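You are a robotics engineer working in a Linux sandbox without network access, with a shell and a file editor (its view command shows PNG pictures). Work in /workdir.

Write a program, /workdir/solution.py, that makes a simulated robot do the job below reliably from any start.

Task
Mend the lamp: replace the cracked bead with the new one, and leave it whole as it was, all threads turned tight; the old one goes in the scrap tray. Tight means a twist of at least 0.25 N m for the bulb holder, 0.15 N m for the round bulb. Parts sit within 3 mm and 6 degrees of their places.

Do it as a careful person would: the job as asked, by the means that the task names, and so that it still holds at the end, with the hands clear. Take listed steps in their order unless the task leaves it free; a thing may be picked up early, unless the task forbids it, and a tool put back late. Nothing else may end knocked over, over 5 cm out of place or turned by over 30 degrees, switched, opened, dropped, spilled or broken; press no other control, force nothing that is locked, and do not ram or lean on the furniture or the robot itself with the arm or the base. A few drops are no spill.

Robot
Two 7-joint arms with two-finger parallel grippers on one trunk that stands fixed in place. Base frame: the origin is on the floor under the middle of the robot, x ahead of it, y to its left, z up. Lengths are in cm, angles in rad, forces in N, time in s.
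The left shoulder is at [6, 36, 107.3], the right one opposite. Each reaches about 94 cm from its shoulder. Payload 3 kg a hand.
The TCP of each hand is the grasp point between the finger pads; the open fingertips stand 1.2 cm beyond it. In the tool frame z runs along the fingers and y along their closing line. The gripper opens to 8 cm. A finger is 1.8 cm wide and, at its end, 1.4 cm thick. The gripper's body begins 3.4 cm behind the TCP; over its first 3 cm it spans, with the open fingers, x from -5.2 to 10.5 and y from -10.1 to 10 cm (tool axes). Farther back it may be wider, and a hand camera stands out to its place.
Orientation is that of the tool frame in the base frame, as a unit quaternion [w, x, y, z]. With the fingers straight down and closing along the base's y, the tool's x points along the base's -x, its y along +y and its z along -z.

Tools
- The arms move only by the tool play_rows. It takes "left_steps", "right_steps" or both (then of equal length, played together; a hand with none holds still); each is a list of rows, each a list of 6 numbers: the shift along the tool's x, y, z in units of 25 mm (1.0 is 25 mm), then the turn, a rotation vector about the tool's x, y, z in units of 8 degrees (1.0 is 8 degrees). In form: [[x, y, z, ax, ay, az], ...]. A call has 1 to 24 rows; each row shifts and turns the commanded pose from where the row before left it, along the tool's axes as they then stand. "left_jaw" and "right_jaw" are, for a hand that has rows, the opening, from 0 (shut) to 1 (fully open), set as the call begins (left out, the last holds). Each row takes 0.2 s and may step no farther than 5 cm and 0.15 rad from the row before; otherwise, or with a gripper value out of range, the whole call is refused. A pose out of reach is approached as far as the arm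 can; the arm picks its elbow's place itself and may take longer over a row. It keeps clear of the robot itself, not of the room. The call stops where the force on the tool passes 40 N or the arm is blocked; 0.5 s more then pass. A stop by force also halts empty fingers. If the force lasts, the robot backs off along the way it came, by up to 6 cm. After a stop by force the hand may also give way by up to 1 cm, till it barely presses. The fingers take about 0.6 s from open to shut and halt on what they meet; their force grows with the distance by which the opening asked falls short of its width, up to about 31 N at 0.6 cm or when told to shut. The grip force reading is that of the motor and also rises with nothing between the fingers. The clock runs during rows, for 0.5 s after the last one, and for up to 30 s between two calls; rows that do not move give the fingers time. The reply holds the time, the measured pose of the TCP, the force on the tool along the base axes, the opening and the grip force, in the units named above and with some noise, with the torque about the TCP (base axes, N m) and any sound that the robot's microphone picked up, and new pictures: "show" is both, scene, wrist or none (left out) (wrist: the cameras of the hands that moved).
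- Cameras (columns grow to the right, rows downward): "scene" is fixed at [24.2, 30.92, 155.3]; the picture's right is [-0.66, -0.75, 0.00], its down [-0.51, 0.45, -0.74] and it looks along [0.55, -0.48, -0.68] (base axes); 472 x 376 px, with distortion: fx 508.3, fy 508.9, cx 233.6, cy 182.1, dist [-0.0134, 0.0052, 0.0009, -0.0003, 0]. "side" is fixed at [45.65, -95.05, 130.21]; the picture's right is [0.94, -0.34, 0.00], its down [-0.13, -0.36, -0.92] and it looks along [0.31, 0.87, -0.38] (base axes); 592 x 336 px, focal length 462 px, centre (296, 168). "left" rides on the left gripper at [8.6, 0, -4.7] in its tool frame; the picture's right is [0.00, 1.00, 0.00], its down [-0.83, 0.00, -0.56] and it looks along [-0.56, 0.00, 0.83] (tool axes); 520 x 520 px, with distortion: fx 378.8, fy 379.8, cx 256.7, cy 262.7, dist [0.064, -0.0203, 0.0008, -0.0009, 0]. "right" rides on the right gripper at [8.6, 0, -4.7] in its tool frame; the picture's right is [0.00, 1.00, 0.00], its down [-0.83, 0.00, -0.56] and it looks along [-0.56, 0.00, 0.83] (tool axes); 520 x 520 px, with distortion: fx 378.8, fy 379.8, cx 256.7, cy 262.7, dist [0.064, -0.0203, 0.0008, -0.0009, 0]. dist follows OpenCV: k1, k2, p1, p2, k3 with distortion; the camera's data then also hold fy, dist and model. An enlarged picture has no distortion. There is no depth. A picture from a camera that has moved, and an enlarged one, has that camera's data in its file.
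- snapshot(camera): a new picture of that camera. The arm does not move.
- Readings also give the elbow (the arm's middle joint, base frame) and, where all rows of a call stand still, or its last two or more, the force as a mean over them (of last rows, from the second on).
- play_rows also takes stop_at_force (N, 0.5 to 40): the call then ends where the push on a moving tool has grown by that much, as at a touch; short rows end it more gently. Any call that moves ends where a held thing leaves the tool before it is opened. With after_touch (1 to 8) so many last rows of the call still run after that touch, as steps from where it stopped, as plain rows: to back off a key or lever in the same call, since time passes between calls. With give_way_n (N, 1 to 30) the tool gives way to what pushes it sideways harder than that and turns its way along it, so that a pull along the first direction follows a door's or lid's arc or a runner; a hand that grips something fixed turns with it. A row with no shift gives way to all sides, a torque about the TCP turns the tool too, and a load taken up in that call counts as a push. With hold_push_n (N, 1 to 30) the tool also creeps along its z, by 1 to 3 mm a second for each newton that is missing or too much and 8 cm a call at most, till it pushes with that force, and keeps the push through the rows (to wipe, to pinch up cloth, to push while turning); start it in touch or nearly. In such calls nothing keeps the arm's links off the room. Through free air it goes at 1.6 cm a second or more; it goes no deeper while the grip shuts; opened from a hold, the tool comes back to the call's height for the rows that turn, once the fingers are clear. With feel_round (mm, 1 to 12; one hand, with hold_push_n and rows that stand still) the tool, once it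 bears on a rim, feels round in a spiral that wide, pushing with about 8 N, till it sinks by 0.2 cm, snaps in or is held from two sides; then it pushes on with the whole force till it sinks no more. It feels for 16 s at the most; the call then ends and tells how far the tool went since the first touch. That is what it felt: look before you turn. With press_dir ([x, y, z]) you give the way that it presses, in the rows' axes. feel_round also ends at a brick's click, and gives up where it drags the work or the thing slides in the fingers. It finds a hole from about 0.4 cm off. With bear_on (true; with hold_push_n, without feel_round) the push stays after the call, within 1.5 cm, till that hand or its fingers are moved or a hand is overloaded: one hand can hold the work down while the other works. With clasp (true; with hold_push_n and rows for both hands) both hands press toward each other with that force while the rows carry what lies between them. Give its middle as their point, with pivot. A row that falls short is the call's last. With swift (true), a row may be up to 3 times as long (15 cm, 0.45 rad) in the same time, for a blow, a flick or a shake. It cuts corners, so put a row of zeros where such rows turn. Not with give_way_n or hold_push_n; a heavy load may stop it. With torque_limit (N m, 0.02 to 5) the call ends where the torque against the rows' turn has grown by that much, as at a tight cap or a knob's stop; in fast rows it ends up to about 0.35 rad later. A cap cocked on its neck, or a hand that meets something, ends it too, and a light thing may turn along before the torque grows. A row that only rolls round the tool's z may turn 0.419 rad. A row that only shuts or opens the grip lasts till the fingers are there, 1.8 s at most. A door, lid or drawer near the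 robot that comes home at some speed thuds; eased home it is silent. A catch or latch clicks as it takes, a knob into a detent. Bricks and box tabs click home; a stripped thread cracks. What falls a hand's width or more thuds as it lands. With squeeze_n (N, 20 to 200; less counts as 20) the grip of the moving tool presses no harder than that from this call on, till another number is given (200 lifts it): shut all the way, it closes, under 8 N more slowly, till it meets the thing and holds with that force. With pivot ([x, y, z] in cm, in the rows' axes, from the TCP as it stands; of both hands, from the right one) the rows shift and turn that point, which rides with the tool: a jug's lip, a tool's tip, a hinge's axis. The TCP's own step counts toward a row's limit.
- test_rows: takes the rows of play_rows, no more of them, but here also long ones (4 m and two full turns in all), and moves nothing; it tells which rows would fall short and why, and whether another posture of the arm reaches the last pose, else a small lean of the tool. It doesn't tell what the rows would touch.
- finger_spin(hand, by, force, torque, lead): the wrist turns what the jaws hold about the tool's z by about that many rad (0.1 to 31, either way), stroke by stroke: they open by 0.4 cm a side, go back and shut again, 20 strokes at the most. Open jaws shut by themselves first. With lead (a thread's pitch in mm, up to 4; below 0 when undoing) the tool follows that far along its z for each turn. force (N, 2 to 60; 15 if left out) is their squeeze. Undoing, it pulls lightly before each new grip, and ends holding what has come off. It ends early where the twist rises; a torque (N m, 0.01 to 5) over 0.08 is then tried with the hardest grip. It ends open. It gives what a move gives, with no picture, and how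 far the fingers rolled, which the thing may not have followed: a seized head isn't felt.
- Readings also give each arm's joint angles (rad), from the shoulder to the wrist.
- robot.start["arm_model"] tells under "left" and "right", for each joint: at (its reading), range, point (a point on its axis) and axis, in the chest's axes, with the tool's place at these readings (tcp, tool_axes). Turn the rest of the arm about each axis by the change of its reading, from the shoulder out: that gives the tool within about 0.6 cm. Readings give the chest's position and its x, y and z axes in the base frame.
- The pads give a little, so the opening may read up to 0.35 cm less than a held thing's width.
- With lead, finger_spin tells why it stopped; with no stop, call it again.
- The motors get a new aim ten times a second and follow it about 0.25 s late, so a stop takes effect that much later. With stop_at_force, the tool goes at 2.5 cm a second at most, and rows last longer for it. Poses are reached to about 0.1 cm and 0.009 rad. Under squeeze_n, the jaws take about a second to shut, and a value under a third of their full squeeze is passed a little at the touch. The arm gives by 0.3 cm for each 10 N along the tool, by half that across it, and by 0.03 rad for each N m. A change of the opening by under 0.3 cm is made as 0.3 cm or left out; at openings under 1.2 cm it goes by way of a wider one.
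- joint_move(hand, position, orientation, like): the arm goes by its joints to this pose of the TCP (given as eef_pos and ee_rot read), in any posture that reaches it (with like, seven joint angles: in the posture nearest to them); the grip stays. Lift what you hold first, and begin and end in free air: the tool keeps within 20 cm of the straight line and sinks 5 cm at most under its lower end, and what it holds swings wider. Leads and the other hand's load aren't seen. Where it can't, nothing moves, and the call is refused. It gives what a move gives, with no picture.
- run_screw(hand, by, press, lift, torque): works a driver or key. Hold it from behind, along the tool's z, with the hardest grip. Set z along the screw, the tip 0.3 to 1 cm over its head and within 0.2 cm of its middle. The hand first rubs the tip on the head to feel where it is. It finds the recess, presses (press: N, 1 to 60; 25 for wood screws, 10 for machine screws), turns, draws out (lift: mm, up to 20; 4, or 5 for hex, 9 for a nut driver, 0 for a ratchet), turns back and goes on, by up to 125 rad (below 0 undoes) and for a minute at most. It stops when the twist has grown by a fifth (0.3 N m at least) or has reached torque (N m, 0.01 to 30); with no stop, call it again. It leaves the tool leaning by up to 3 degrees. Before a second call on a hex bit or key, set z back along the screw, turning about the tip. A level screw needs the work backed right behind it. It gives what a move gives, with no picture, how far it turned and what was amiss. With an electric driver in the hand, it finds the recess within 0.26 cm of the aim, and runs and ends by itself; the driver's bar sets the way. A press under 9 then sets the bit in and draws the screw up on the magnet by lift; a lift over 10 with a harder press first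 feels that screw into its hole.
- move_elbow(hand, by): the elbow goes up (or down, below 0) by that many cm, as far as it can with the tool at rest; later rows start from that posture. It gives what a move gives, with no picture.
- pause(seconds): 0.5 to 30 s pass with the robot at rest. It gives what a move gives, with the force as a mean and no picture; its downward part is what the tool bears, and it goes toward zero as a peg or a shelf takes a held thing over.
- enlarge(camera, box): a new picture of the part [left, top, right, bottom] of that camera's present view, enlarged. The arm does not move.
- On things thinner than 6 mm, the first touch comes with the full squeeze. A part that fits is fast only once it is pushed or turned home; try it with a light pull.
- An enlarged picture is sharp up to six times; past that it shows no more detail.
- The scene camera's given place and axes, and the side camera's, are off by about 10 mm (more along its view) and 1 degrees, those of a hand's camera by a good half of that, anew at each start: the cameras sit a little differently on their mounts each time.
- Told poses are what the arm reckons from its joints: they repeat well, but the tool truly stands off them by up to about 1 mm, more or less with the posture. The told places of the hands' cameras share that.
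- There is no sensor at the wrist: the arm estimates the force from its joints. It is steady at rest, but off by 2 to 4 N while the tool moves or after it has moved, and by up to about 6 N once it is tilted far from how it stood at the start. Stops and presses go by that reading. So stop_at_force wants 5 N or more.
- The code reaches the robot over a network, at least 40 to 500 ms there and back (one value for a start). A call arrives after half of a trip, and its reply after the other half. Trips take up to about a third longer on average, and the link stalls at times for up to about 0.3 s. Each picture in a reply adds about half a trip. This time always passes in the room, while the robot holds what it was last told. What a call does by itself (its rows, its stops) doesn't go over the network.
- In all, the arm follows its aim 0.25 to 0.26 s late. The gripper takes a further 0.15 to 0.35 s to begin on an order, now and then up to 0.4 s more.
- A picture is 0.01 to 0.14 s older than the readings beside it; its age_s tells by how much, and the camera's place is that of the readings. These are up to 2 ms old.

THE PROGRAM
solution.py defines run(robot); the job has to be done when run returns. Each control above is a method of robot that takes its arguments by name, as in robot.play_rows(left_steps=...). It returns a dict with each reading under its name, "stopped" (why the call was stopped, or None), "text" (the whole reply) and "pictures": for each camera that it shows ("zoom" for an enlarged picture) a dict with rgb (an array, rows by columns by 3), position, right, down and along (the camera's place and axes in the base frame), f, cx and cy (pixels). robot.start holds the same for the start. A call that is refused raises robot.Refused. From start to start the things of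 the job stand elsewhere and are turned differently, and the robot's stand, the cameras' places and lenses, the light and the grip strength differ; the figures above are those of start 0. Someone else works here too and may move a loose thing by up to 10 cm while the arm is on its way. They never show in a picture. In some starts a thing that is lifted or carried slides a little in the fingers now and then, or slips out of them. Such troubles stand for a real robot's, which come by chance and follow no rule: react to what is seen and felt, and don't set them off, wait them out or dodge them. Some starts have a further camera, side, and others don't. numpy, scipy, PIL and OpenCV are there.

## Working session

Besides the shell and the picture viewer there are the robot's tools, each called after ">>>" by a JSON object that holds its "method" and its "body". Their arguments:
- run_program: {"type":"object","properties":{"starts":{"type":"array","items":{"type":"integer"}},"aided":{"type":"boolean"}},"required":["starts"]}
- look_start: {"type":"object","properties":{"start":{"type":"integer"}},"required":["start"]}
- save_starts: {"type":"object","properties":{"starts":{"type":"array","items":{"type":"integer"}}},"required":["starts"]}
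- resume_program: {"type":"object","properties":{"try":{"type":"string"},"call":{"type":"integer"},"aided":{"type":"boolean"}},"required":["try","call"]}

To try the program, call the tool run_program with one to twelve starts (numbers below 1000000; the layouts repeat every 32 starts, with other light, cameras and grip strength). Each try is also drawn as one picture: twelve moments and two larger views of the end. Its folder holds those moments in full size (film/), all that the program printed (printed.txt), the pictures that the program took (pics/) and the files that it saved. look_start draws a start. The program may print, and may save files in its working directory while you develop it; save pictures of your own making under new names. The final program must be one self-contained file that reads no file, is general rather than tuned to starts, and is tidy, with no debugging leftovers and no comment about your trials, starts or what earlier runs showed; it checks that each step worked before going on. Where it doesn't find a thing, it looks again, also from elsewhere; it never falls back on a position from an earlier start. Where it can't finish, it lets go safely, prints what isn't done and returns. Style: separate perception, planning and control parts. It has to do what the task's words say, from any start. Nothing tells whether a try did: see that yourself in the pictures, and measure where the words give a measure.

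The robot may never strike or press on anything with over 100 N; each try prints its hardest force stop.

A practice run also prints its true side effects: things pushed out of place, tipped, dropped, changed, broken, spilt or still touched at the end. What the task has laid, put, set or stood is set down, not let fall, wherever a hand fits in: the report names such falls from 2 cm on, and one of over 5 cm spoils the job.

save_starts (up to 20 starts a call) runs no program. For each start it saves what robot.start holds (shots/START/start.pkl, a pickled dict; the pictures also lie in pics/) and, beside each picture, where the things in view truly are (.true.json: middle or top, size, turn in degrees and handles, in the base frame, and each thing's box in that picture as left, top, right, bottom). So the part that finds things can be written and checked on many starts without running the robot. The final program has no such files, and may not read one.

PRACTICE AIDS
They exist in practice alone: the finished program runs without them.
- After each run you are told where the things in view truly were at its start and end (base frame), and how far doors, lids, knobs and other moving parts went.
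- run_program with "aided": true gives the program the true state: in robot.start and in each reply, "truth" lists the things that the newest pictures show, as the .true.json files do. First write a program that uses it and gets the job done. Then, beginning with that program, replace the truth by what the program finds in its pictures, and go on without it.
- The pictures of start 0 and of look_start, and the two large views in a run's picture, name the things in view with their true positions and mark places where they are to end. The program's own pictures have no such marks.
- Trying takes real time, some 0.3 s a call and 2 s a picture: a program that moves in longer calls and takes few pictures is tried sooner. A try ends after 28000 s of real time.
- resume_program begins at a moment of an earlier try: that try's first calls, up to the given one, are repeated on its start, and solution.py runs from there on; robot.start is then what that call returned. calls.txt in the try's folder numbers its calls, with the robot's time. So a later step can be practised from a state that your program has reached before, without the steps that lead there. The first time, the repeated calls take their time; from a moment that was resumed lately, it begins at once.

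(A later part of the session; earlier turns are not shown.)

```bash
cd /workdir && grep -v "^      \[" runs/021_start0/log.txt | cut -c1-190 | head -230
```

```text
> survey
> rest left
< find_lamp (view, view) = True  
< calibrate (view, view, view) 1.50 = None [0.68 0.02 0.06] [ 0.17  0.23 -0.33] True ERR [-0.04 -0.16 -0.45] tilt 0/0 
< calibrate (view, view, view, view) 1.50 = None [ 0.6   0.14 -0.29] [ 0.11  0.21 -0.32] True ERR [-0.1  -0.27 -0.07] tilt 0/0 
< calibrate (view, view, view, view) 1.50 = None [ 0.69  0.29 -0.26] [ 0.18  0.22 -0.36] True ERR [-0.02 -0.15  0.01] tilt 0/0 
< calibrate (view, view, view, view) 1.50 = None [ 0.68  0.33 -0.28] [ 0.22  0.21 -0.36] True ERR [-0.03 -0.17  0.04] tilt 0/0 
< calibrate (view, view, view, view) 1.50 = None [ 0.7   0.34 -0.28] [ 0.22  0.19 -0.39] True ERR [-0.01 -0.16  0.04] tilt 0/0 
< calibrate (view, view, view, view) 1.50 = None [ 0.71  0.35 -0.29] [ 0.23  0.19 -0.4 ] True ERR [-0.01 -0.16  0.04] tilt 0/0 
< calibrate (view, view, view, view) 1.50 = None [ 0.71  0.35 -0.29] [ 0.23  0.19 -0.4 ] True ERR [-0.01 -0.16  0.04] tilt 0/0 
< spot view scrap tray [ 70.59 -19.76  74.04   0.     0.     0.  ] = False None  
< spot view scrap tray [ 70.59 -19.76  74.04   0.     0.     0.  ] = False None  
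< spot view scrap tray [ 70.59 -19.76  74.04   0.     0.     0.  ] = True [87.03 -7.58 74.05  0.   -0.    2.11] ERR [0.73 0.02 0.05] tilt 0/None 
< spot view new bead [ 70.59 -19.76  74.04   0.     0.     0.  ] = True [72.06  0.52 74.04  0.    0.    0.  ] ERR [ 0.16 -0.28  0.04] tilt 0/0 
> move_aside right lamp top (right)
> take right lamp top
> reach_for right lamp top False
< grip right lamp top False = Plan([ 70.59 -19.76  92.49   0.     0.     0.25] m2.5)  
> locate right lamp top
< follow_base view = True ERR [ 0.05 -0.16  0.06] tilt 0/0 
< spot view lamp top [ 70.59 -19.76  86.24   0.     0.     0.  ] = True ROD [ 70.65 -19.76  86.26   0.     0.     0.  ] ERR [ 0.05 -0.16  0.06] tilt 0/0 
< locate = True  
> undo
< follow_base view = True ERR [ 0.04 -0.18  0.05] tilt 0/0 
> holds [-0.9 -0.2 -0.8]
< holds = True  
< follow_base view = True ERR [ 0.04 -0.19  0.04] tilt 0/0 
> holds [0.4 0.1 0.5]
< holds = True  
< follow_base view = True ERR [ 0.06 -0.14  0.04] tilt 0/0 
> holds [ 0.8  0.3 -0.2]
< holds = True  
< follow_base view = True ERR [ 0.02 -0.18  0.04] tilt 0/0 
> holds [-0.1  0.7 -0.4]
< holds = True  
< follow_base view = True ERR [ 0.01 -0.13  0.04] tilt 0/0 
> holds [ 0.5  0.4 -0.5]
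< holds = True  
< follow_base view = True ERR [ 0.09 -0.15  0.05] tilt 0/0 
> holds [-0.1  0.8  0.3]
< holds = True  
< follow_base view = True ERR [ 0.01 -0.17  0.04] tilt 0/0 
> holds [ 1.4 -0.9  0.6]
< holds = True  
< follow_base view = True ERR [-0.   -0.17  0.01] tilt 0/0 
> holds [ 0.8  0.6 -0.1]
< holds = False  
> lift right
< in_hand view lamp top [ 71.04 -20.69  88.13  -0.01   0.     2.7 ] = [ 71.09 -20.87  88.03  -0.02   0.01   2.7 ] shift [ 0.05 -0.18 -0.1 ] ERR [ 0.1  -0.14 -0.07] tilt 1/2 
> set_aside right (right)
< setting_aside right (right) () = Plan([ 71.15 -37.18  80.24  -0.01  -0.    -0.02] m2.5)  
< in_hand view lamp top [ 71.06 -37.22  79.28  -0.     0.01  -0.01] = [ 71.14 -37.5   79.28  -0.02   0.    -0.01] shift [ 0.07 -0.28  0.01] ERR [-0.06 -0.16 -0.02] tilt 1/2 
> let_go right
> locate right lamp top [ 71.18 -37.61  74.01  -0.02   0.    -0.01]
< spot view lamp top [ 71.18 -37.61  74.01  -0.02   0.    -0.01] = True [ 71.21 -37.57  74.07   0.     0.     0.  ] ERR [-0.09 -0.17  0.07] tilt 0/0 
< locate = True  
> move_aside right collar (right)
> take right collar
> reach_for right collar False
< grip right collar False = Plan([ 71.   -20.67  86.34   0.     0.     0.23] m2.5)  
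> locate right collar
< follow_base view = True ERR [-0.02 -0.16  0.  ] tilt 0/0 
< spot view collar [ 71.   -20.67  85.01   0.     0.     0.  ] = True ROD [ 70.98 -20.66  85.     0.     0.     0.  ] ERR [-0.02 -0.16  0.  ] tilt 0/0 
< locate = True  
> lift right
< in_hand view collar [ 70.95 -20.66  88.12   0.    -0.     0.23] = [ 70.97 -20.74  88.16   0.    -0.     0.23] shift [ 0.02 -0.08  0.04] ERR [-0.03 -0.14  0.06] tilt 0/0 
> set_aside right (right)
< setting_aside right (right) () = Plan([ 69.53 -53.56  75.36  -0.    -0.01   0.13] m2.5)  
< in_hand view collar [ 69.38 -53.62  79.03  -0.    -0.     0.13] = [ 69.39 -53.66  79.06  -0.    -0.     0.13] shift [ 0.01 -0.03  0.03] ERR [-0.01 -0.16  0.06] tilt 0/1 
> let_go right
> locate right collar [ 69.52 -53.74  74.05  -0.    -0.     0.13]
< spot view collar [ 69.52 -53.74  74.05  -0.    -0.     0.13] = True [ 69.51 -53.7   74.03   0.     0.     0.  ] ERR [-0.09 -0.1   0.03] tilt 0/0 
< locate = True  
> move_aside right ring (right)
> take right ring
> reach_for right ring False
< grip right ring False = Plan([ 70.98 -20.66  85.33   0.     0.     0.23] m2.5)  
> locate right ring
< follow_base view = True ERR [ 0.03 -0.18 -0.02] tilt 0/0 
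< spot view ring [ 70.98 -20.66  84.     0.     0.     0.  ] = True ROD [ 71.03 -20.68  83.98   0.     0.     0.  ] ERR [ 0.03 -0.08 -0.02] tilt 0/0 
< locate = True  
> lift right
< in_hand view ring [ 71.01 -20.66  88.09   0.     0.     0.23] = [ 71.02 -20.75  88.1    0.     0.     0.23] shift [ 0.01 -0.09  0.  ] ERR [ 0.02 -0.15 -0.  ] tilt 0/0 
> set_aside right (right)
< setting_aside right (right) () = Plan([ 70.93 -47.74  75.35   0.     0.     2.22] m2.2)  
< in_hand view ring [ 71.02 -47.63  78.98   0.    -0.     2.22] = [ 70.96 -47.75  78.96   0.    -0.     2.22] shift [-0.06 -0.12 -0.01] ERR [-0.04 -0.05 -0.04] tilt 0/0 
> let_go right
> locate right ring [ 70.98 -47.77  73.97   0.    -0.     2.22]
< spot view ring [ 70.98 -47.77  73.97   0.    -0.     2.22] = False [ 70.98 -47.77  73.97   0.    -0.     2.22] ERR [-0.02 -0.07 -0.03] tilt 0/0 
> look_at right [ 70.98 -47.77  76.04] ()
< vantage right [ 70.98 -47.77  76.04] () = Plan([ 62.91 -46.31  96.24   0.     0.    -0.18] m2.5)  
< look_at = view  
< spot view ring [ 70.98 -47.77  73.97   0.    -0.     2.22] = True [ 70.94 -47.82  74.04   0.     0.     0.  ] ERR [-0.06 -0.12  0.04] tilt 0/0 
< locate = False  cpu 1.0
> scrap
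< discarding right = Plan([86.78 -7.58 76.88 -0.   -0.52  3.14] m1.8)  cpu 1.0
> take right cracked bead
> reach_for right cracked bead False
< grip right cracked bead False = Plan([ 71.08 -20.34  82.66  -0.76   0.11   1.43] m2.5)  
> locate right cracked bead
< follow_base view = True ERR [-0.01 -0.09 -0.  ] tilt 0/0 
< spot view cracked bead [ 71.03 -20.68  80.58   0.     0.     0.  ] = True ROD [ 70.99 -20.69  80.6    0.     0.     0.  ] ERR [-0.01 -0.09 -0.  ] tilt 0/0 
< locate = True  
> lift right
< in_hand view cracked bead [ 71.05 -20.67  87.99  -0.    -0.     1.43] = [ 71.12 -20.64  87.89  -0.    -0.     1.43] shift [ 0.07  0.03 -0.09] ERR [ 0.02 -0.14 -0.11] tilt 0/0 
> discard right
< discarding right = Plan([86.8  -7.61 76.93 -0.   -0.52  3.14] m1.7)  cpu 1.1
> locate right scrap tray
< in_hand view cracked bead [84.24 -7.57 81.84  0.    0.25  3.13] = [84.24 -7.57 81.84  0.    0.25  3.13] shift [0. 0. 0.] ERR [-0.04  0.03 -0.11] tilt 14/14 
< spot view scrap tray [87.03 -7.58 74.05  0.   -0.    2.11] = True [86.26 -7.76 74.    0.   -0.    2.1 ] ERR [-0.04 -0.16 -0.  ] tilt 0/None 
< locate = True  
> let_go right 0.60
> locate right cracked bead [85.98 -7.76 74.59  0.    0.25  3.13]
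< spot view cracked bead [85.98 -7.76 74.59  0.    0.25  3.13] = True [85.39 -8.17 74.46  0.    0.    0.  ] ERR [-0.01 -0.17  0.06] tilt 0/0 
< locate = True  
> mount new bead
< grip right new bead = Plan([71.71  0.47 76.1   0.12 -0.76  3.31] m2.5)  
> take right new bead
> reach_for right new bead True
< grip right new bead True = Plan([71.71  0.47 76.1   0.12 -0.76  3.31] m2.5)  
   MOVED drying tea towel [ 68.9  39.8 118.6] -> [77.  39.1 95.2]
> locate right new bead
   MOVED drying tea towel [77.  39.1 95.2] -> [ 68.9  39.8 118.6]
   MOVED drying tea towel [ 68.9  39.8 118.6] -> [77.  39.1 95.2]
< spot view new bead [72.06  0.52 74.04  0.    0.    0.  ] = False [72.06  0.52 74.04  0.    0.    0.  ] ERR [9.46 2.12 0.04] tilt 0/0 
> look_at right [72.06  0.52 76.04] ()
< vantage right [72.06  0.52 76.04] () = Plan([64.88 -3.45 96.24  0.    0.    0.51] m2.5)  
   MOVED drying tea towel [77.  39.1 95.2] -> [ 68.9  39.8 118.6]
   MOVED drying tea towel [ 68.9  39.8 118.6] -> [77.  39.1 95.2]
   MOVED drying tea towel [77.  39.1 95.2] -> [ 68.9  39.8 118.6]
   MOVED drying tea towel [ 68.9  39.8 118.6] -> [77.  39.1 95.2]
   MOVED drying tea towel [77.  39.1 95.2] -> [ 68.9  39.8 118.6]
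   MOVED drying tea towel [ 68.9  39.8 118.6] -> [77.  39.1 95.2]
   MOVED drying tea towel [77.  39.1 95.2] -> [ 68.9  39.8 118.6]
   MOVED drying tea towel [ 68.9  39.8 118.6] -> [77.  39.1 95.2]
< look_at = view  
< spot view new bead [72.06  0.52 74.04  0.    0.    0.  ] = True [62.58 -1.8  74.03  0.    0.    0.  ] ERR [-0.02 -0.2   0.03] tilt 0/0 
< locate = False  
< grip right new bead True = Plan([62.85 -2.01 76.09  0.47  0.61 -0.66] m2.5)  
   MOVED drying tea towel [77.  39.1 95.2] -> [ 68.9  39.8 118.6]
   MOVED drying tea towel [ 68.9  39.8 118.6] -> [77.  39.1 95.2]
   MOVED drying tea towel [77.  39.1 95.2] -> [ 68.9  39.8 118.6]
> locate right new bead
< spot view new bead [62.58 -1.8  74.03  0.    0.    0.  ] = True [62.62 -1.74 74.    0.    0.    0.  ] ERR [ 0.02 -0.14  0.  ] tilt 0/0 
< locate = True  
> lift right
< in_hand view new bead [62.59 -1.73 75.51  0.    0.   -0.65] = [62.49 -1.76 75.44  0.    0.   -0.65] shift [-0.1  -0.03 -0.07] ERR [-0.01 -0.16 -0.06] tilt 0/0 
> put_on_rod right
< mounting right = Plan([ 71.16 -21.09  82.75   0.75   0.15  -1.37] m2.5)  
> locate right lamp base
< in_hand view new bead [ 71.72 -24.12  91.41  -0.01  -0.    -1.37] = [ 71.79 -24.14  91.42  -0.01  -0.    -1.37] shift [ 0.08 -0.02  0.01] ERR [-0.01 -0.13 -0.08] tilt 0/0 
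< follow_base view = True ERR [ 0.05 -0.14 -0.01] tilt 0/0 
< spot view lamp base [ 70.99 -20.69  74.     0.     0.     0.  ] = True [ 71.05 -20.74  73.99   0.     0.     0.  ] ERR [ 0.05 -0.14 -0.01] tilt 0/0 
< locate = True  
> thread_on right -1.37
< thread_on = True  
! put_on_rod Trouble the new bead did not go down to its seat
! mount Trouble the new bead did not go down to its seat
> recover
> lift right
> set_aside right (right)
< setting_aside right (right) () = Plan([ 63.58 -48.13  76.19   0.76   0.13  -1.4 ] m2.5)  
< in_hand view new bead [ 64.15 -51.36  77.66   0.     0.    -1.4 ] = [ 64.18 -51.36  77.72   0.     0.    -1.4 ] shift [0.04 0.   0.06] ERR [-0.02 -0.16  0.02] tilt 0/0 
> let_go right
> locate right new bead [ 63.64 -47.96  74.01   0.     0.    -1.4 ]
< spot view new bead [ 63.64 -47.96  74.01   0.     0.    -1.4 ] = True [ 63.67 -48.    74.05   0.     0.     0.  ] ERR [ 0.07 -0.2   0.05] tilt 0/0 
< locate = True  
> mount new bead
< grip right new bead = Plan([ 63.73 -48.35  76.11   0.76   0.13  -1.41] m2.5)  
> take right new bead
> reach_for right new bead True
< grip right new bead True = Plan([ 63.73 -48.35  76.11   0.76   0.13  -1.41] m2.5)  
> locate right new bead
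< spot view new bead [ 63.67 -48.    74.05   0.     0.     0.  ] = True [ 63.67 -48.    74.04   0.     0.     0.  ] ERR [ 0.07 -0.2   0.04] tilt 0/0 
< locate = True  
> lift right
< in_hand view new bead [ 63.69 -47.99  75.55  -0.     0.    -1.4 ] = [ 63.61 -47.95  75.68  -0.     0.    -1.4 ] shift [-0.08  0.04  0.13] ERR [ 0.01 -0.15  0.18] tilt 0/0 
> put_on_rod right
< mounting right = Plan([ 71.13 -21.1   82.46   0.75   0.15  -1.37] m2.5)  
> locate right lamp base
< in_hand view new bead [ 71.61 -24.03  91.46  -0.    -0.    -1.37] = [ 71.59 -24.02  91.24  -0.    -0.    -1.37] shift [-0.02  0.01 -0.22] ERR [-0.02 -0.11 -0.06] tilt 0/0 
< follow_base view = True ERR [ 0.07 -0.17  0.02] tilt 0/0 
< spot view lamp base [ 71.05 -20.74  73.99   0.     0.     0.  ] = True [ 71.07 -20.77  74.02   0.     0.     0.  ] ERR [ 0.07 -0.17  0.02] tilt 0/0 
< locate = True  
> thread_on right -1.36
< thread_on = True  
! put_on_rod Trouble the new bead did not go down to its seat
! mount Trouble the new bead did not go down to its seat
> recover
> lift right
> set_aside right (right)
< setting_aside right (right) () = Plan([ 63.59 -48.14  76.13   0.76   0.13  -1.4 ] m2.5)  
< in_hand view new bead [ 64.17 -51.36  77.64  -0.     0.    -1.4 ] = [ 64.2  -51.39  77.68  -0.     0.    -1.4 ] shift [ 0.03 -0.03  0.04] ERR [-0.   -0.18 -0.02] tilt 0/0 
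> let_go right
> locate right new bead [ 63.62 -47.96  73.99  -0.     0.    -1.4 ]
< spot view new bead [ 63.62 -47.96  73.99  -0.     0.    -1.4 ] = True [ 63.65 -47.99  74.05   0.     0.     0.  ] ERR [ 0.05 -0.19  0.05] tilt 0/0 
< locate = True  
> mount new bead
< grip right new bead = Plan([ 63.71 -48.33  76.11   0.76   0.13  -1.41] m2.5)  
> take right new bead
> reach_for right new bead True
< grip right new bead True = Plan([ 63.71 -48.33  76.11   0.76   0.13  -1.41] m2.5)  
> locate right new bead
< spot view new bead [ 63.65 -47.99  74.05   0.     0.     0.  ] = True [ 63.69 -47.98  74.05   0.     0.     0.  ] ERR [ 0.09 -0.18  0.05] tilt 0/0 
< locate = True  
> lift right
< in_hand view new bead [ 63.74 -47.97  75.52  -0.     0.    -1.41] = [ 63.67 -47.97  75.61  -0.     0.    -1.41] shift [-0.07  0.    0.1 ] ERR [-0.03 -0.07  0.11] tilt 0/0 
> put_on_rod right
< mounting right = Plan([ 71.14 -21.13  82.65   0.75   0.15  -1.37] m2.5)  
> locate right lamp base
< in_hand view new bead [ 71.7  -24.19  91.52  -0.    -0.    -1.37] = [ 71.66 -24.17  91.35  -0.    -0.    -1.37] shift [-0.03  0.02 -0.17] ERR [-0.04 -0.07 -0.05] tilt 0/0 
< follow_base view = True ERR [ 0.01 -0.16  0.03] tilt 0/0 
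< spot view lamp base [ 71.07 -20.77  74.02   0.     0.     0.  ] = True [ 71.11 -20.86  74.03   0.     0.     0.  ] ERR [ 0.01 -0.16  0.03] tilt 0/0 
< locate = True  
> thread_on right -1.37
< thread_on = True  
> let_go right
> locate right new bead [ 71.07 -20.78  80.55  -0.    -0.    -1.37]
< follow_base view = True ERR [-0.02 -0.14 -0.03] tilt 0/0 
< spot view new bead [ 71.07 -20.78  80.55  -0.    -0.    -1.37] = True ROD [ 71.08 -20.84  80.57   0.     0.     0.  ] ERR [-0.02 -0.14 -0.03] tilt 0/0 
< locate = True  
> mount ring
< grip right ring = Plan([ 70.94 -47.82  75.37   0.     0.     0.82] m2.0)  
> take right ring
> reach_for right ring True
< grip right ring True = Plan([ 70.94 -47.82  75.37   0.     0.     0.82] m2.0)  
> locate right ring
< spot view ring [ 70.94 -47.82  74.04   0.     0.     0.  ] = True [ 70.95 -47.83  74.03   0.     0.     0.  ] ERR [-0.05 -0.13  0.03] tilt 0/0 
< locate = True  
> lift right
```

View /workdir/runs/021_start0/film.png

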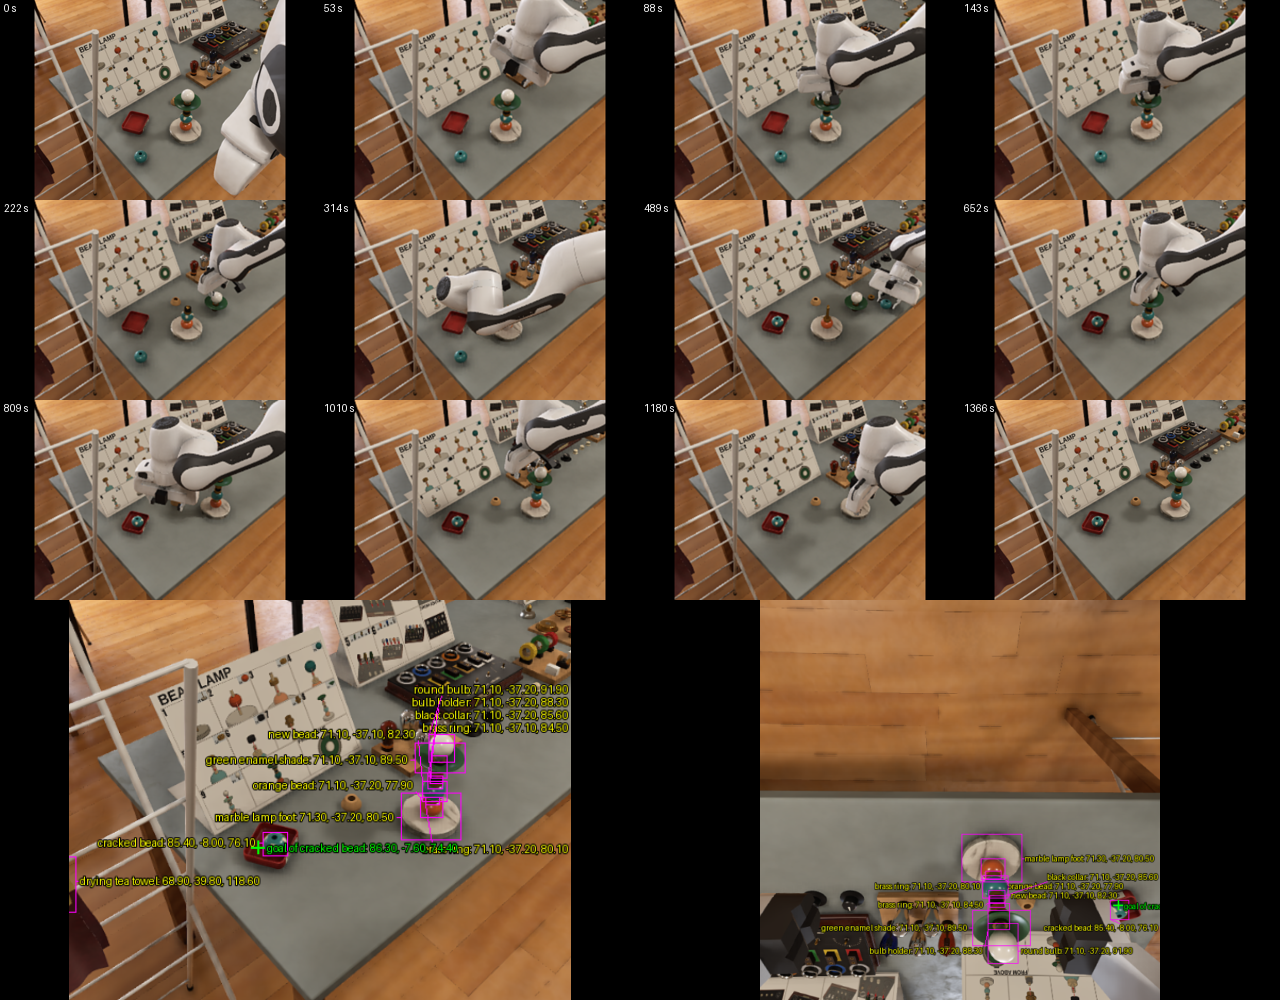

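```bash
cd /workdir && grep -v "MOVED drying" runs/021_start0/log.txt > /tmp/l0; n=$(grep -n "mount lamp top" /tmp/l0 | head -1 | cut -d: -f1); tail -n +$n /tmp/l0 | cut -c1-230 | head -110
```

```text
> mount lamp top
< grip right lamp top = Plan([ 71.21 -37.57  80.32   0.     0.    -0.02] m2.5)  
> take right lamp top
> reach_for right lamp top True
< grip right lamp top True = Plan([ 71.21 -37.57  80.32   0.     0.    -0.02] m2.5)  
      [286] 611.2 r n10 right_jaw=0.76 [ 71.2  -37.52  85.34] F [-1.   0.1  0.7] M 0.14 w 6.12 q4 1.80 q7 0.15
> locate right lamp top
      [287] 612.2 r n1 show=wrist [ 71.2  -37.5   85.37] F [-1.   0.1  0.7] M 0.06 w 6.12 q4 1.81 q7 0.15
< spot view lamp top [ 71.21 -37.57  74.07   0.     0.     0.  ] = True [ 71.24 -37.56  74.08   0.     0.     0.  ] ERR [-0.06 -0.16  0.08] tilt 0/0 
< locate = True  
      [288] 613.5 r n1  [ 71.2  -37.5   85.36] F [-1.   0.1  0.7] M 0.05 w 6.12 q4 1.81 q7 0.15
      [289] 616.7 r n12 stop_at_force=8 [ 71.19 -37.57  80.31] F [1.2 0.8 1. ] M 0.15 w 6.12 q4 1.79 q7 0.17
      [290] 617.6 r n1  [ 71.19 -37.57  80.3 ] F [1.2 0.8 1.5] M 0.09 w 6.12 q4 1.79 q7 0.17
      [291] 619.5 r n1 right_jaw=0.00 [ 71.19 -37.57  80.31] F [1.2 0.8 1.6] M 0.08 w 4.33 q4 1.79 q7 0.17
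> lift right
      [292] 621.2 r n4 stop_at_force=8 [ 71.21 -37.52  81.86] F [ 0.5  0.2 -2.9] M 0.08 w 4.33 q4 1.80 q7 0.16
      [293] 622.2 r n1 show=wrist [ 71.21 -37.52  81.84] F [ 0.6  0.2 -2.7] M 0.1 w 4.33 q4 1.80 q7 0.16
< in_hand view lamp top [ 71.26 -37.51  75.61   0.    -0.    -0.02] = [ 71.19 -37.54  75.59   0.02   0.02  -0.02] shift [-0.07 -0.04 -0.02] ERR [-0.09 -0.17 -0.01] tilt 1/1 
> put_on_rod right
< mounting right = Plan([ 70.98 -20.71  92.42  -0.02  -0.02   0.23] m2.5)  
      [294] 626.0 r n14  [ 70.79 -20.57  99.05] F [ 0.5 -0.6 -1.4] M 0.1 w 4.33 q4 1.70 q7 0.16
> locate right lamp base
      [295] 627.0 r n1 show=wrist [ 70.81 -20.56  99.11] F [ 0.5 -0.2 -1.6] M 0.07 w 4.33 q4 1.70 q7 0.16
< in_hand view lamp top [ 70.92 -20.69  92.86  -0.    -0.     0.22] = [ 70.87 -20.71  92.8   -0.     0.     0.22] shift [-0.05 -0.02 -0.07] ERR [-0.03 -0.2  -0.  ] tilt 0/1 
< follow_base view = True ERR [ 0.01 -0.12 -0.06] tilt 0/0 
< spot view lamp base [ 71.09 -20.82  73.97   0.     0.     0.  ] = True [ 71.11 -20.82  73.94   0.     0.     0.  ] ERR [ 0.01 -0.12 -0.06] tilt 0/0 
< locate = True  
> thread_on right 0.22
      [296] 628.5 r n2  [ 70.95 -20.56  94.09] F [-0.5  0.8 -0.4] M 0.08 w 4.33 q4 1.73 q7 0.18
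      [297] 629.7 r n2  [ 71.11 -20.73  94.09] F [-0.2  1.4 -0.2] M 0.1 w 4.33 q4 1.72 q7 0.18
      [298] 630.9 r n2  [ 71.04 -20.66  94.18] F [-0.3  1.1 -0.5] M 0.03 w 4.33 q4 1.72 q7 0.18
      [299] 634.3 r n21 stop_at_force=5 [ 71.04 -20.73  93.23] F [0.1 0.5 1. ] M 0.04 w 4.33 q4 1.73 q7 0.18 foot -99 hold -73 z87.0 stopped in row 13 (right hand): the force on the tool changed by as much as was asked; the comman
      [300] 651.7 r n3 hold_push_n=6 feel_round=5 press_dir=(0.01, 0.02, 1.00) [ 70.42 -20.97  93.11] F [0.8 0.6 4.6] M 0.17 w 4.33 q4 1.77 q7 0.18 foot -91 hold -81 z86.7 the right tool went since the first touch: [-0.6, -0.25, -
< thread_on = False  
< mounting right = Plan([ 71.03 -20.68  92.45  -0.02  -0.02   0.23] m2.5)  
      [301] 653.5 r n5  [ 70.77 -20.46  98.68] F [ -0.6  -0.1 -13. ] M 0.05 w 4.33 q4 1.69 q7 0.14
> locate right lamp base
      [302] 654.5 r n1 show=wrist [ 70.78 -20.46  98.69] F [ -0.6  -0.  -13. ] M 0.04 w 4.33 q4 1.69 q7 0.14
< in_hand view lamp top [ 70.78 -20.55  92.38   0.01   0.01   0.23] = [ 70.86 -20.53  92.39   0.01   0.     0.23] shift [0.08 0.02 0.02] ERR [-0.04 -0.25 -0.01] tilt 0/1 
< follow_base view = False ERR [ 0.01 -0.62 -0.06] tilt 0/1 
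< spot view lamp base [ 71.11 -20.82  73.94   0.     0.     0.  ] = False [ 71.11 -20.82  73.94   0.     0.     0.  ] ERR [ 0.01 -0.62 -0.06] tilt 0/1 
> look_at right [ 71.11 -20.82  76.04] ()
< vantage right [ 71.11 -20.82  76.04] () = Plan([ 63.13 -22.68  96.24   0.     0.     0.23] m2.5)  
      [303] 657.0 r n6  [ 63.09 -22.68  96.26] F [ -1.5  -0.2 -11.7] M -0.05 w 4.33 q4 2.05 q7 0.09
      [304] 658.0 r n1 show=wrist [ 63.13 -22.71  96.27] F [ -1.   -0.3 -11.9] M -0.06 w 4.33 q4 2.05 q7 0.09
< in_hand view lamp top [ 63.16 -22.7   89.97   0.02   0.01   0.23] = [ 63.06 -22.73  89.97   0.02   0.02   0.23] shift [-0.1  -0.03 -0.  ] ERR [-0.   -0.26 -0.03] tilt 1/2 
< look_at = view  
< follow_base view = False ERR [ 8.01  1.48 -0.06] tilt 0/2 
< spot view lamp base [ 71.11 -20.82  73.94   0.     0.     0.  ] = False [ 71.11 -20.82  73.94   0.     0.     0.  ] ERR [ 8.01  1.48 -0.06] tilt 0/2 
> look_at right [ 71.11 -20.82  76.04] ([ 63.13 -22.71  96.27   0.    -0.     0.23])
< vantage right [ 71.11 -20.82  76.04] ([ 63.13 -22.71  96.27   0.    -0.     0.23]) = Plan([ 73.21 -28.74  96.24   0.     0.     1.83] m2.5)  
      [305] 663.4 r n21  [ 73.23 -28.69  96.09] F [ -0.3   1.2 -11.3] M 0.09 w 4.33 q4 1.65 q7 -1.51
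      [306] 664.4 r n1 show=wrist [ 73.25 -28.73  96.09] F [ -0.4   0.9 -12.1] M 0.1 w 4.33 q4 1.65 q7 -1.52
< in_hand view lamp top [ 73.29 -28.79  89.79  -0.02   0.02   1.83] = [ 73.18 -28.87  89.78  -0.03   0.02   1.83] shift [-0.11 -0.08 -0.  ] ERR [ 0.11 -0.13 -0.02] tilt 1/1 
< look_at = view  
< follow_base view = False ERR [-1.79  7.88 -0.06] tilt 0/1 
< spot view lamp base [ 71.11 -20.82  73.94   0.     0.     0.  ] = False [ 71.11 -20.82  73.94   0.     0.     0.  ] ERR [-1.79  7.88 -0.06] tilt 0/1 
> look_at right [ 71.11 -20.82  76.04] ([ 63.13 -22.71  96.27   0.    -0.     0.23], [ 73.25 -28.73  96.09   0.     0.     1.83])
< vantage right [ 71.11 -20.82  76.04] ([ 63.13 -22.71  96.27   0.    -0.     0.23], [ 73.25 -28.73  96.09   0.     0.     1.83]) = Plan([ 69.48 -12.78  96.24   0.     0.    -1.37] m2.5)  
      [307] 669.5 r n19  [ 71.3  -20.73  98.72] F [ -1.3   0.4 -12.5] M 0.09 w 4.33 q4 1.67 q7 0.11
      [308] 674.3 r n20  [ 69.47 -12.71  96.23] F [  0.4  -0.1 -11.6] M -0.02 w 4.33 q4 1.66 q7 1.76
      [309] 675.3 r n1 show=wrist [ 69.49 -12.77  96.18] F [  0.5  -0.2 -12.2] M 0.08 w 4.33 q4 1.66 q7 1.76
< in_hand view lamp top [ 69.54 -12.57  89.88   0.04  -0.01  -1.37] = [ 69.66 -12.77  89.85   0.03  -0.03  -1.37] shift [ 0.12 -0.2  -0.02] ERR [ 0.   -0.13 -0.05] tilt 2/2 
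< look_at = view  
< follow_base view = False ERR [ 1.31 -8.22 -0.06] tilt 0/2 
< spot view lamp base [ 71.11 -20.82  73.94   0.     0.     0.  ] = False [ 71.11 -20.82  73.94   0.     0.     0.  ] ERR [ 1.31 -8.22 -0.06] tilt 0/2 
> look_at right [67.5  -3.5  74.04]
< vantage right [67.5  -3.5  74.04] () = Plan([66.74 -3.25 95.83  0.11  0.33 -0.31] m2.5)  
      [310] 680.3 r n19  [66.73 -3.29 95.81] F [ -0.8  -0.8 -12. ] M 0.06 w 4.33 q4 1.27 q7 0.81
      [311] 681.3 r n1 show=wrist [66.77 -3.25 95.83] F [ -0.3   0.3 -12.7] M -0.06 w 4.33 q4 1.27 q7 0.81
< in_hand view lamp top [64.83 -2.42 89.86  0.15  0.34 -0.32] = [66.26 -3.2  89.27  0.04  0.12 -0.32] shift [ 1.43 -0.78 -0.6 ] ERR [-0.23 -0.16 -0.25] tilt 7/3 
< look_at = view  
< follow_base view = False ERR [  4.81 -17.92  -0.06] tilt 0/3 
< spot view lamp base [ 71.11 -20.82  73.94   0.     0.     0.  ] = False [ 71.11 -20.82  73.94   0.     0.     0.  ] ERR [  4.81 -17.92  -0.06] tilt 0/3 
> look_at right [67.5  -3.5  74.04] ([66.77 -3.25 95.83  0.11  0.33 -0.32])
< vantage right [67.5  -3.5  74.04] ([66.77 -3.25 95.83  0.11  0.33 -0.32]) = Plan([ 63.94 -15.67 100.88   0.     0.     1.29] m2.5)  
      [312] 687.0 r n23  [ 63.96 -15.71 105.8 ] F [  0.3   0.1 -13.2] M 0.24 w 4.33 q4 1.83 q7 -0.84
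      [313] 688.2 r n2  [ 63.89 -15.64 100.89] F [  0.3   0.6 -11.1] M 0.11 w 4.33 q4 1.90 q7 -0.81
      [314] 689.2 r n1 show=wrist [ 63.91 -15.68 100.91] F [  0.6   0.2 -11.6] M 0.06 w 4.33 q4 1.90 q7 -0.81
< in_hand view lamp top [ 64.54 -13.97  94.59   0.22  -0.07   1.28] = [ 64.15 -14.86  94.09   0.1   -0.01   1.28] shift [-0.39 -0.9  -0.5 ] ERR [ 0.23  0.27 -0.42] tilt 5/3 
< look_at = view  
< follow_base view = False ERR [ 7.21 -6.02 -0.06] tilt 0/3 
< spot view lamp base [ 71.11 -20.82  73.94   0.     0.     0.  ] = False [ 71.11 -20.82  73.94   0.     0.     0.  ] ERR [ 7.21 -6.02 -0.06] tilt 0/3 
> look_at right [85.5  -3.5  74.04]
< vantage right [85.5  -3.5  74.04] () = Plan([ 73.76  -8.3  100.88   0.     0.     0.39] m2.5)  
      [315] 693.2 r n13  [ 73.79  -8.33 100.88] F [ -0.2   0.6 -12.8] M 0.15 w 4.33 q4 1.29 q7 0.12
      [316] 694.2 r n1 show=wrist [ 73.8   -8.33 100.85] F [ -0.5   0.  -12.4] M -0.03 w 4.33 q4 1.28 q7 0.13
< in_hand view lamp top [74.54 -8.01 94.02  0.05 -0.08  0.39] = [73.9  -8.31 94.44  0.01  0.    0.39] shift [-0.64 -0.29  0.42] ERR [ 0.01 -0.23 -0.06] tilt 0/2 
< look_at = view  
< follow_base view = False ERR [ -2.99 -13.02  -0.06] tilt 0/2 
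< spot view lamp base [ 71.11 -20.82  73.94   0.     0.     0.  ] = False [ 71.11 -20.82  73.94   0.     0.     0.  ] ERR [ -2.99 -13.02  -0.06] tilt 0/2 
> look_at right [85.5  -3.5  74.04] ([ 73.8   -8.33 100.85   0.     0.     0.39])
< vantage right [85.5  -3.5  74.04] ([ 73.8   -8.33 100.85   0.     0.     0.39]) = Plan([ 81.67 -24.24  94.93   0.34  -0.06   1.39] m2.5)  
      [317] 699.0 r n18  [ 81.63 -24.28  95.19] F [-1.1  1.2 -4.8] M 0.06 w 4.33 q4 1.29 q7 -1.21
      [318] 700.0 r n1 show=wrist [ 81.59 -24.31  95.18] F [-0.6  1.3 -3.9] M 0.06 w 4.33 q4 1.29 q7 -1.22
< in_hand view lamp top [ 82.07 -22.04  89.2    0.35  -0.06   1.39] = [ 82.07 -22.04  89.2    0.35  -0.06   1.39] shift [0. 0. 0.] ERR [0.47 1.38 0.3 ] tilt 20/3 
< look_at = view  
< follow_base view = False ERR [-10.19   2.68  -0.06] tilt 0/3 
< spot view lamp base [ 71.11 -20.82  73.94   0.     0.     0.  ] = False [ 71.11 -20.82  73.94   0.     0.     0.  ] ERR [-10.19   2.68  -0.06] tilt 0/3 
> look_at right [ 67.5  -23.5   74.04]
< vantage right [ 67.5  -23.5   74.04] () = Plan([ 66.72 -23.66  95.83  -0.07   0.34   0.2 ] m2.5)  
      [319] 705.9 r n23  [ 66.77 -23.63  95.88] F [ -0.7  -1.8 -11.7] M -0.06 w 4.33 q4 1.54 q7 0.12
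      [320] 706.8 r n1 show=wrist [ 66.75 -23.64  95.85] F [ -1.2  -1.9 -12. ] M -0.06 w 4.33 q4 1.54 q7 0.12
< in_hand view lamp top [ 64.68 -24.06  89.8   -0.05   0.35   0.2 ] = [ 66.4  -24.1   89.32  -0.06   0.08   0.2 ] shift [ 1.71 -0.03 -0.48] ERR [-0.06 -0.2  -0.09] tilt 5/3 
< look_at = view  
< follow_base view = False ERR [ 4.91  3.38 -0.06] tilt 0/3 
< spot view lamp base [ 71.11 -20.82  73.94   0.     0.     0.  ] = False [ 71.11 -20.82  73.94   0.     0.     0.  ] ERR [ 4.91  3.38 -0.06] tilt 0/3 
> look_at right [ 67.5  -23.5   74.04] ([ 66.75 -23.64  95.85  -0.07   0.35   0.2 ])
< vantage right [ 67.5  -23.5   74.04] ([ 66.75 -23.64  95.85  -0.07   0.35   0.2 ]) = Plan([ 67.36 -22.71  95.83   0.34   0.06  -1.4 ] m2.5)  
      [321] 710.6 r n13  [ 67.13 -24.08  98.4 ] F [ -0.1   0.6 -12.7] M -0.06 w 4.33 q4 1.71 q7 0.76
```

```bash
cd /workdir && grep -B14 -m2 "put_on_rod Trouble" /tmp/l0 | cut -c1-260; echo; grep -E "^!|stopped in|END" runs/021_start1/log.txt | cut -c1-220 | grep -E "^!|END"; grep -n "40 N\|hardest\|passed" /tmp/l0 | cut -c1-260 | head
```

```text
> locate right lamp base
      [190] 394.0 r n1 show=wrist [ 71.88 -24.51  93.57] F [-0.5 -0.4 -0.7] M -0.11 w 4.56 q4 1.61 q7 1.11
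< in_hand view new bead [ 71.72 -24.12  91.41  -0.01  -0.    -1.37] = [ 71.79 -24.14  91.42  -0.01  -0.    -1.37] shift [ 0.08 -0.02  0.01] ERR [-0.01 -0.13 -0.08] tilt 0/0 
< follow_base view = True ERR [ 0.05 -0.14 -0.01] tilt 0/0 
< spot view lamp base [ 70.99 -20.69  74.     0.     0.     0.  ] = True [ 71.05 -20.74  73.99   0.     0.     0.  ] ERR [ 0.05 -0.14 -0.01] tilt 0/0 
< locate = True  
> thread_on right -1.37
      [191] 395.5 r n2  [ 71.11 -21.19  89.99] F [-0.7 -2.1 -0.8] M -0.31 w 4.56 q4 1.66 q7 1.10
      [192] 400.2 r n21 stop_at_force=5 [ 71.17 -21.15  88.21] F [0.  0.  0.5] M -0.1 w 4.56 q4 1.65 q7 1.09 stopped in row 20 (right hand): the force on the tool changed by as much as was asked; the commanded pose now lies on the row's li
< thread_on = True  
      [193] 401.5 r n12 stop_at_force=8 [ 71.17 -21.13  88.2 ] F [-0.7 -1.3 -1.1] M -0.18 w 4.56 q4 1.65 q7 1.09 stopped in row 2 (right hand): the force on the tool changed by as much as was asked; the commanded pose now lies on the row's lin
      [194] 403.1 r n24 stop_at_force=5 [ 71.15 -21.15  88.15] F [-0.6 -1.1 -1.5] M -0.09 w 4.56 q4 1.65 q7 1.09 stopped in row 3 (right hand): the force on the tool changed by as much as was asked; the commanded pose now lies on the row's lin
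      [195] 407.3 r n24 stop_at_force=5 [ 71.19 -21.16  86.61] F [-2.8  0.  -0.5] M -0.09 w 4.56 q4 1.64 q7 1.07 stopped in row 17 (right hand): the force on the tool changed by as much as was asked; the commanded pose now lies on the row's li
      [196] 411.8 r n24 stop_at_force=5 [ 71.16 -21.17  85.08] F [-2.3  1.2 -2. ] M -0.09 w 4.56 q4 1.64 q7 1.06 stopped in row 18 (right hand): the force on the tool changed by as much as was asked; the commanded pose now lies on the row's li
! put_on_rod Trouble the new bead did not go down to its seat
--
< in_hand view new bead [ 71.61 -24.03  91.46  -0.    -0.    -1.37] = [ 71.59 -24.02  91.24  -0.    -0.    -1.37] shift [-0.02  0.01 -0.22] ERR [-0.02 -0.11 -0.06] tilt 0/0 
< follow_base view = True ERR [ 0.07 -0.17  0.02] tilt 0/0 
< spot view lamp base [ 71.05 -20.74  73.99   0.     0.     0.  ] = True [ 71.07 -20.77  74.02   0.     0.     0.  ] ERR [ 0.07 -0.17  0.02] tilt 0/0 
< locate = True  
> thread_on right -1.36
      [216] 452.9 r n2  [ 71.02 -21.03  89.92] F [ 0.6 -1.  -0.3] M 0.02 w 4.56 q4 1.66 q7 1.09
      [217] 454.1 r n2  [ 71.17 -21.18  90.02] F [ 0.2 -0.7 -0.9] M -0.04 w 4.56 q4 1.65 q7 1.09
      [218] 459.0 r n21 stop_at_force=5 [ 71.17 -21.16  88.17] F [-1.6 -0.6  1.5] M -0.12 w 4.56 q4 1.64 q7 1.07 stopped in row 21 (right hand): the force on the tool changed by as much as was asked; the commanded pose now lies on the row's li
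< thread_on = True  
      [219] 460.3 r n12 stop_at_force=8 [ 71.17 -21.14  88.15] F [-0.8 -0.8 -0.2] M -0.14 w 4.56 q4 1.64 q7 1.07 stopped in row 2 (right hand): the force on the tool changed by as much as was asked; the commanded pose now lies on the row's lin
      [220] 461.9 r n24 stop_at_force=5 [ 71.16 -21.15  88.15] F [-0.4 -0.3  0.7] M -0.07 w 4.56 q4 1.65 q7 1.07 stopped in row 4 (right hand): the force on the tool changed by as much as was asked; the commanded pose now lies on the row's lin
      [221] 463.4 r n24 stop_at_force=5 [ 71.16 -21.15  88.13] F [-0.6 -0.4  0. ] M -0.07 w 4.56 q4 1.64 q7 1.07 stopped in row 3 (right hand): the force on the tool changed by as much as was asked; the commanded pose now lies on the row's lin
      [222] 469.0 r n24 stop_at_force=5 [ 71.17 -21.15  85.76] F [-2.1  0.9  1.1] M -0.21 w 4.56 q4 1.64 q7 1.05
      [223] 472.5 r n24 stop_at_force=5 [ 71.17 -21.16  84.57] F [-2.2  2.3 -1.2] M -0.09 w 4.56 q4 1.63 q7 1.04 stopped in row 14 (right hand): the force on the tool changed by as much as was asked; the commanded pose now lies on the row's li
! put_on_rod Trouble the new bead did not go down to its seat

716:      [340] 764.2 r n20  [ 71.32 -37.19  92.42] F [ -0.1  -0.2 -11.9] M 0.08 w 4.06 q4 1.79 q7 0.10 foot -105 hold -85 z87.1 stops so far: 1, the hardest at 51 N stopped in row 20 (right hand): the force on the tool passed its limit at 51 N (the readings a
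717:! set_aside Trouble the right arm was stopped on its way: stopped in row 20 (right hand): the force on the tool passed its limit at 51 N (the readings are from after the stop); the commanded pose is now the measured one
718:      [341] 766.2 r n24 stop_at_force=6 [ 71.36 -37.21  91.92] F [ 0.7  0.  -9.6] M 0.2 w 4.02 q4 1.79 q7 0.10 stops so far: 1, the hardest at 51 N stopped in row 6 (right hand): the force on the tool changed by as much as was asked; the commanded pose now
719:      [342] 767.6 r n1 right_jaw=0.76 [ 71.36 -37.24  92.  ] F [ 0.1  0.3 -1.7] M 0.08 w 6.12 q4 1.80 q7 0.10 stops so far: 1, the hardest at 51 N
720:      [343] 768.8 r n2  [ 71.32 -37.3   96.95] F [ 0.   0.9 -0.6] M 0.02 w 6.12 q4 1.77 q7 0.08 stops so far: 1, the hardest at 51 N
726:      [345] 776.8 r n7 right_jaw=1.00 [ 63.12 -37.09  96.32] F [-0.2  0.8  1.3] M 0.07 w 8.0 q4 2.11 q7 0.06 stops so far: 1, the hardest at 51 N
732:      [347] 783.1 r n21 right_jaw=1.00 [ 71.76 -29.07  96.3 ] F [-0.9 -0.2  0.8] M 0.0 w 8.0 q4 1.74 q7 1.77 stops so far: 1, the hardest at 51 N
738:      [349] 790.4 r n21 right_jaw=1.00 [ 71.53 -32.72  99.38] F [-0.3  0.5 -0.3] M 0.08 w 8.0 q4 1.71 q7 0.30 stops so far: 1, the hardest at 51 N
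739:      [350] 795.5 r n22 right_jaw=1.00 [ 71.4  -38.04  97.89] F [0.3 0.3 0.7] M 0.04 w 8.0 q4 1.73 q7 -1.19 stops so far: 1, the hardest at 51 N
745:      [352] 802.6 r n20 right_jaw=1.00 [60.33 -7.35 94.23] F [-0.5  1.5  0.8] M 0.02 w 8.0 q4 1.95 q7 0.18 foot -105 hold -85 z86.6 stops so far: 1, the hardest at 51 N
```

```bash
cd /workdir && grep -n "def put_on_rod" -A48 old/src_ctx3/40_job.py | cut -c1-170; for s in 1 2 3 4 5 6 8 9 10 11 12; do awk '/put_on_rod|mount lamp top|mount right lamp top/{c=NR} {a[NR]=$0} END{for(i=c;i<c+40;i++) if (a[i] ~ /stop_at_force|feel_round/ && a[i] ~ /hold/) print substr(a[i],1,150)}' runs/020_start$s/log.txt | head -2; done
```

```text
163:    def put_on_rod(self, arm):
164-        scene, part = self.scene, arm.held
165-        goal, margin = self.choose(arm, scene.seat(), part.grip, part.width + 1.4, (BASE,))
166-        if margin < LEAST:
167-            raise Trouble('there is no room over the lamp')
168-        arm.move(*self.planner.route(arm.aim, shifted(goal, 5 * UP), part)[:2])
169-        self.eyes.locate(arm, BASE)
170-        self.check_hold(arm)
171-        tip = scene.places[BASE] + UP * BASE.height
172-        arm.settle(self.tcp_for(goal, tip + 0.8 * UP))
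173-        if part is TOP:
174-            arm.feel_toward(self.tcp_for(arm.aim, scene.seat()), 0.1, 5)
175-        elif arm.feel_toward(shifted(arm.aim, -1.8 * UP), 0.1, 5):
176-            arm.play([arm.aim] * 3, hold_push_n=6, feel_round=5)
177-            if arm.pose[2] > self.tcp_for(goal, tip)[2] - 0.5:
178-                raise Trouble(f'the {part.name} did not find the rod')
179-        if part is TOP:
180-            self.screw_on(arm)
181-        elif self.lower(arm, at_height(arm.aim, self.tcp_for(goal, scene.seat())[2])) > 0.6:
182-            raise Trouble(f'the {part.name} did not go down to its seat')
183-        scene.stack.append(part)
184-        self.let_go(arm)
185-
186-    # ---- the thread
187-
188-    def regrip(self, arm, spin, height):
189-        """Open, turn the hand to this spin and take the bulb again."""
190-        arm.held = None
191-        arm.set_opening(TOP.width + 1.2)
192-        arm.roll(spin - arm.aim[5])
193-        goal = np.array([*self.scene.places[BASE][:2], height, 0, 0, spin])
194-        arm.settle(goal)
195-        unloaded = arm.force
196-        self.shut_on(arm, TOP)
197-        return unloaded
198-
199-    def on_thread(self, arm, unloaded):
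200-        """Pull lightly: does the top stay down?"""
201-        arm.press(0, unloaded)
202-        before = arm.pose[2]
203-        for _ in range(3):
204-            if not arm.feel_toward(at_height(arm.aim, before + 1.0), 0.08, 5.5):
205-                return arm.force[2] - unloaded[2] < -8
206-            if arm.pose[2] < before + 0.25:
207-                break
208-        return True
209-
210-    def unscrew(self, arm):
211-        start = arm.heading(arm.pose) - 0.85
      [24] 51.6 r n12 stop_at_force=8 [68.47  3.51 92.74] F [-1.2  0.5 -0.6] M 0.1 w 6.1 q4 1.32 q7 0.14 foot -100 hold 0 z86.2
      [35] 70.5 r n13 stop_at_force=5.50 [68.46  3.52 92.92] F [ 1.3 -0.1  0.2] M -0.11 w 4.29 q4 1.29 q7 -2.17 foot -100 hold -171 z86.2 stopped in r
      [221] 431.4 r n18 stop_at_force=5 [78.57 -6.98 93.15] F [ 0.2  1.9 -0.4] M -0.01 w 4.3 q4 0.97 q7 0.04 foot -75 hold -64 z86.6 stopped in row 18
      [24] 44.9 r n12 stop_at_force=8 [ 76.52 -24.39  92.83] F [2.1 0.  0.1] M -0.13 w 6.1 q4 1.48 q7 0.07 foot -94 hold 0 z86.2
      [34] 59.3 r n14 stop_at_force=5.50 [ 76.58 -24.39  92.82] F [0.9 0.6 1.2] M -0.06 w 4.32 q4 1.47 q7 -2.23 foot -94 hold -170 z86.2 stopped in ro
      [240] 432.4 r n18 stop_at_force=5 [ 63.89 -18.56  93.19] F [1.2 2.7 0.1] M -0.01 w 4.31 q4 1.98 q7 0.27 foot -103 hold -63 z86.6 stopped in row 
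      [230] 380.1 r n18 stop_at_force=5 [ 73.88 -18.8   93.59] F [-1.6 -0.6 -0.7] M -0.2 w 4.32 q4 1.56 q7 0.06 foot -84 hold -65 z87.0 stopped in row
      [24] 41.3 r n12 stop_at_force=8 [ 67.8  -30.27  92.75] F [-1.1 -0.4  0.7] M 0.21 w 6.1 q4 1.93 q7 0.22 foot -75 hold 0 z86.2
      [33] 53.6 r n12 stop_at_force=5.50 [ 67.89 -30.22  92.71] F [2.4 2.1 2.1] M 0.23 w 4.28 q4 1.89 q7 -2.04 foot -72 hold -173 z86.2 stopped in row
      [229] 422.1 r n19 stop_at_force=5 [ 72.24 -13.31  93.17] F [-1.1 -1.6 -3.4] M 0.08 w 4.3 q4 1.56 q7 0.06 foot -59 hold -64 z86.6 stopped in row 
      [24] 42.7 r n12 stop_at_force=8 [ 63.38 -15.41  92.77] F [-1.6  0.1  1.7] M 0.14 w 6.1 q4 1.97 q7 0.25 foot -122 hold 0 z86.2
      [35] 57.7 r n14 stop_at_force=5.50 [ 63.36 -15.42  92.88] F [-0.1 -0.3  0.3] M -0.02 w 4.33 q4 1.93 q7 -1.98 foot -122 hold -170 z86.2 stopped i
      [234] 372.0 r n17 stop_at_force=5 [76.28 -7.06 93.22] F [-2.   1.6 -1.2] M 0.33 w 4.29 q4 1.17 q7 0.07 foot -90 hold -64 z86.6 stopped in row 14
```

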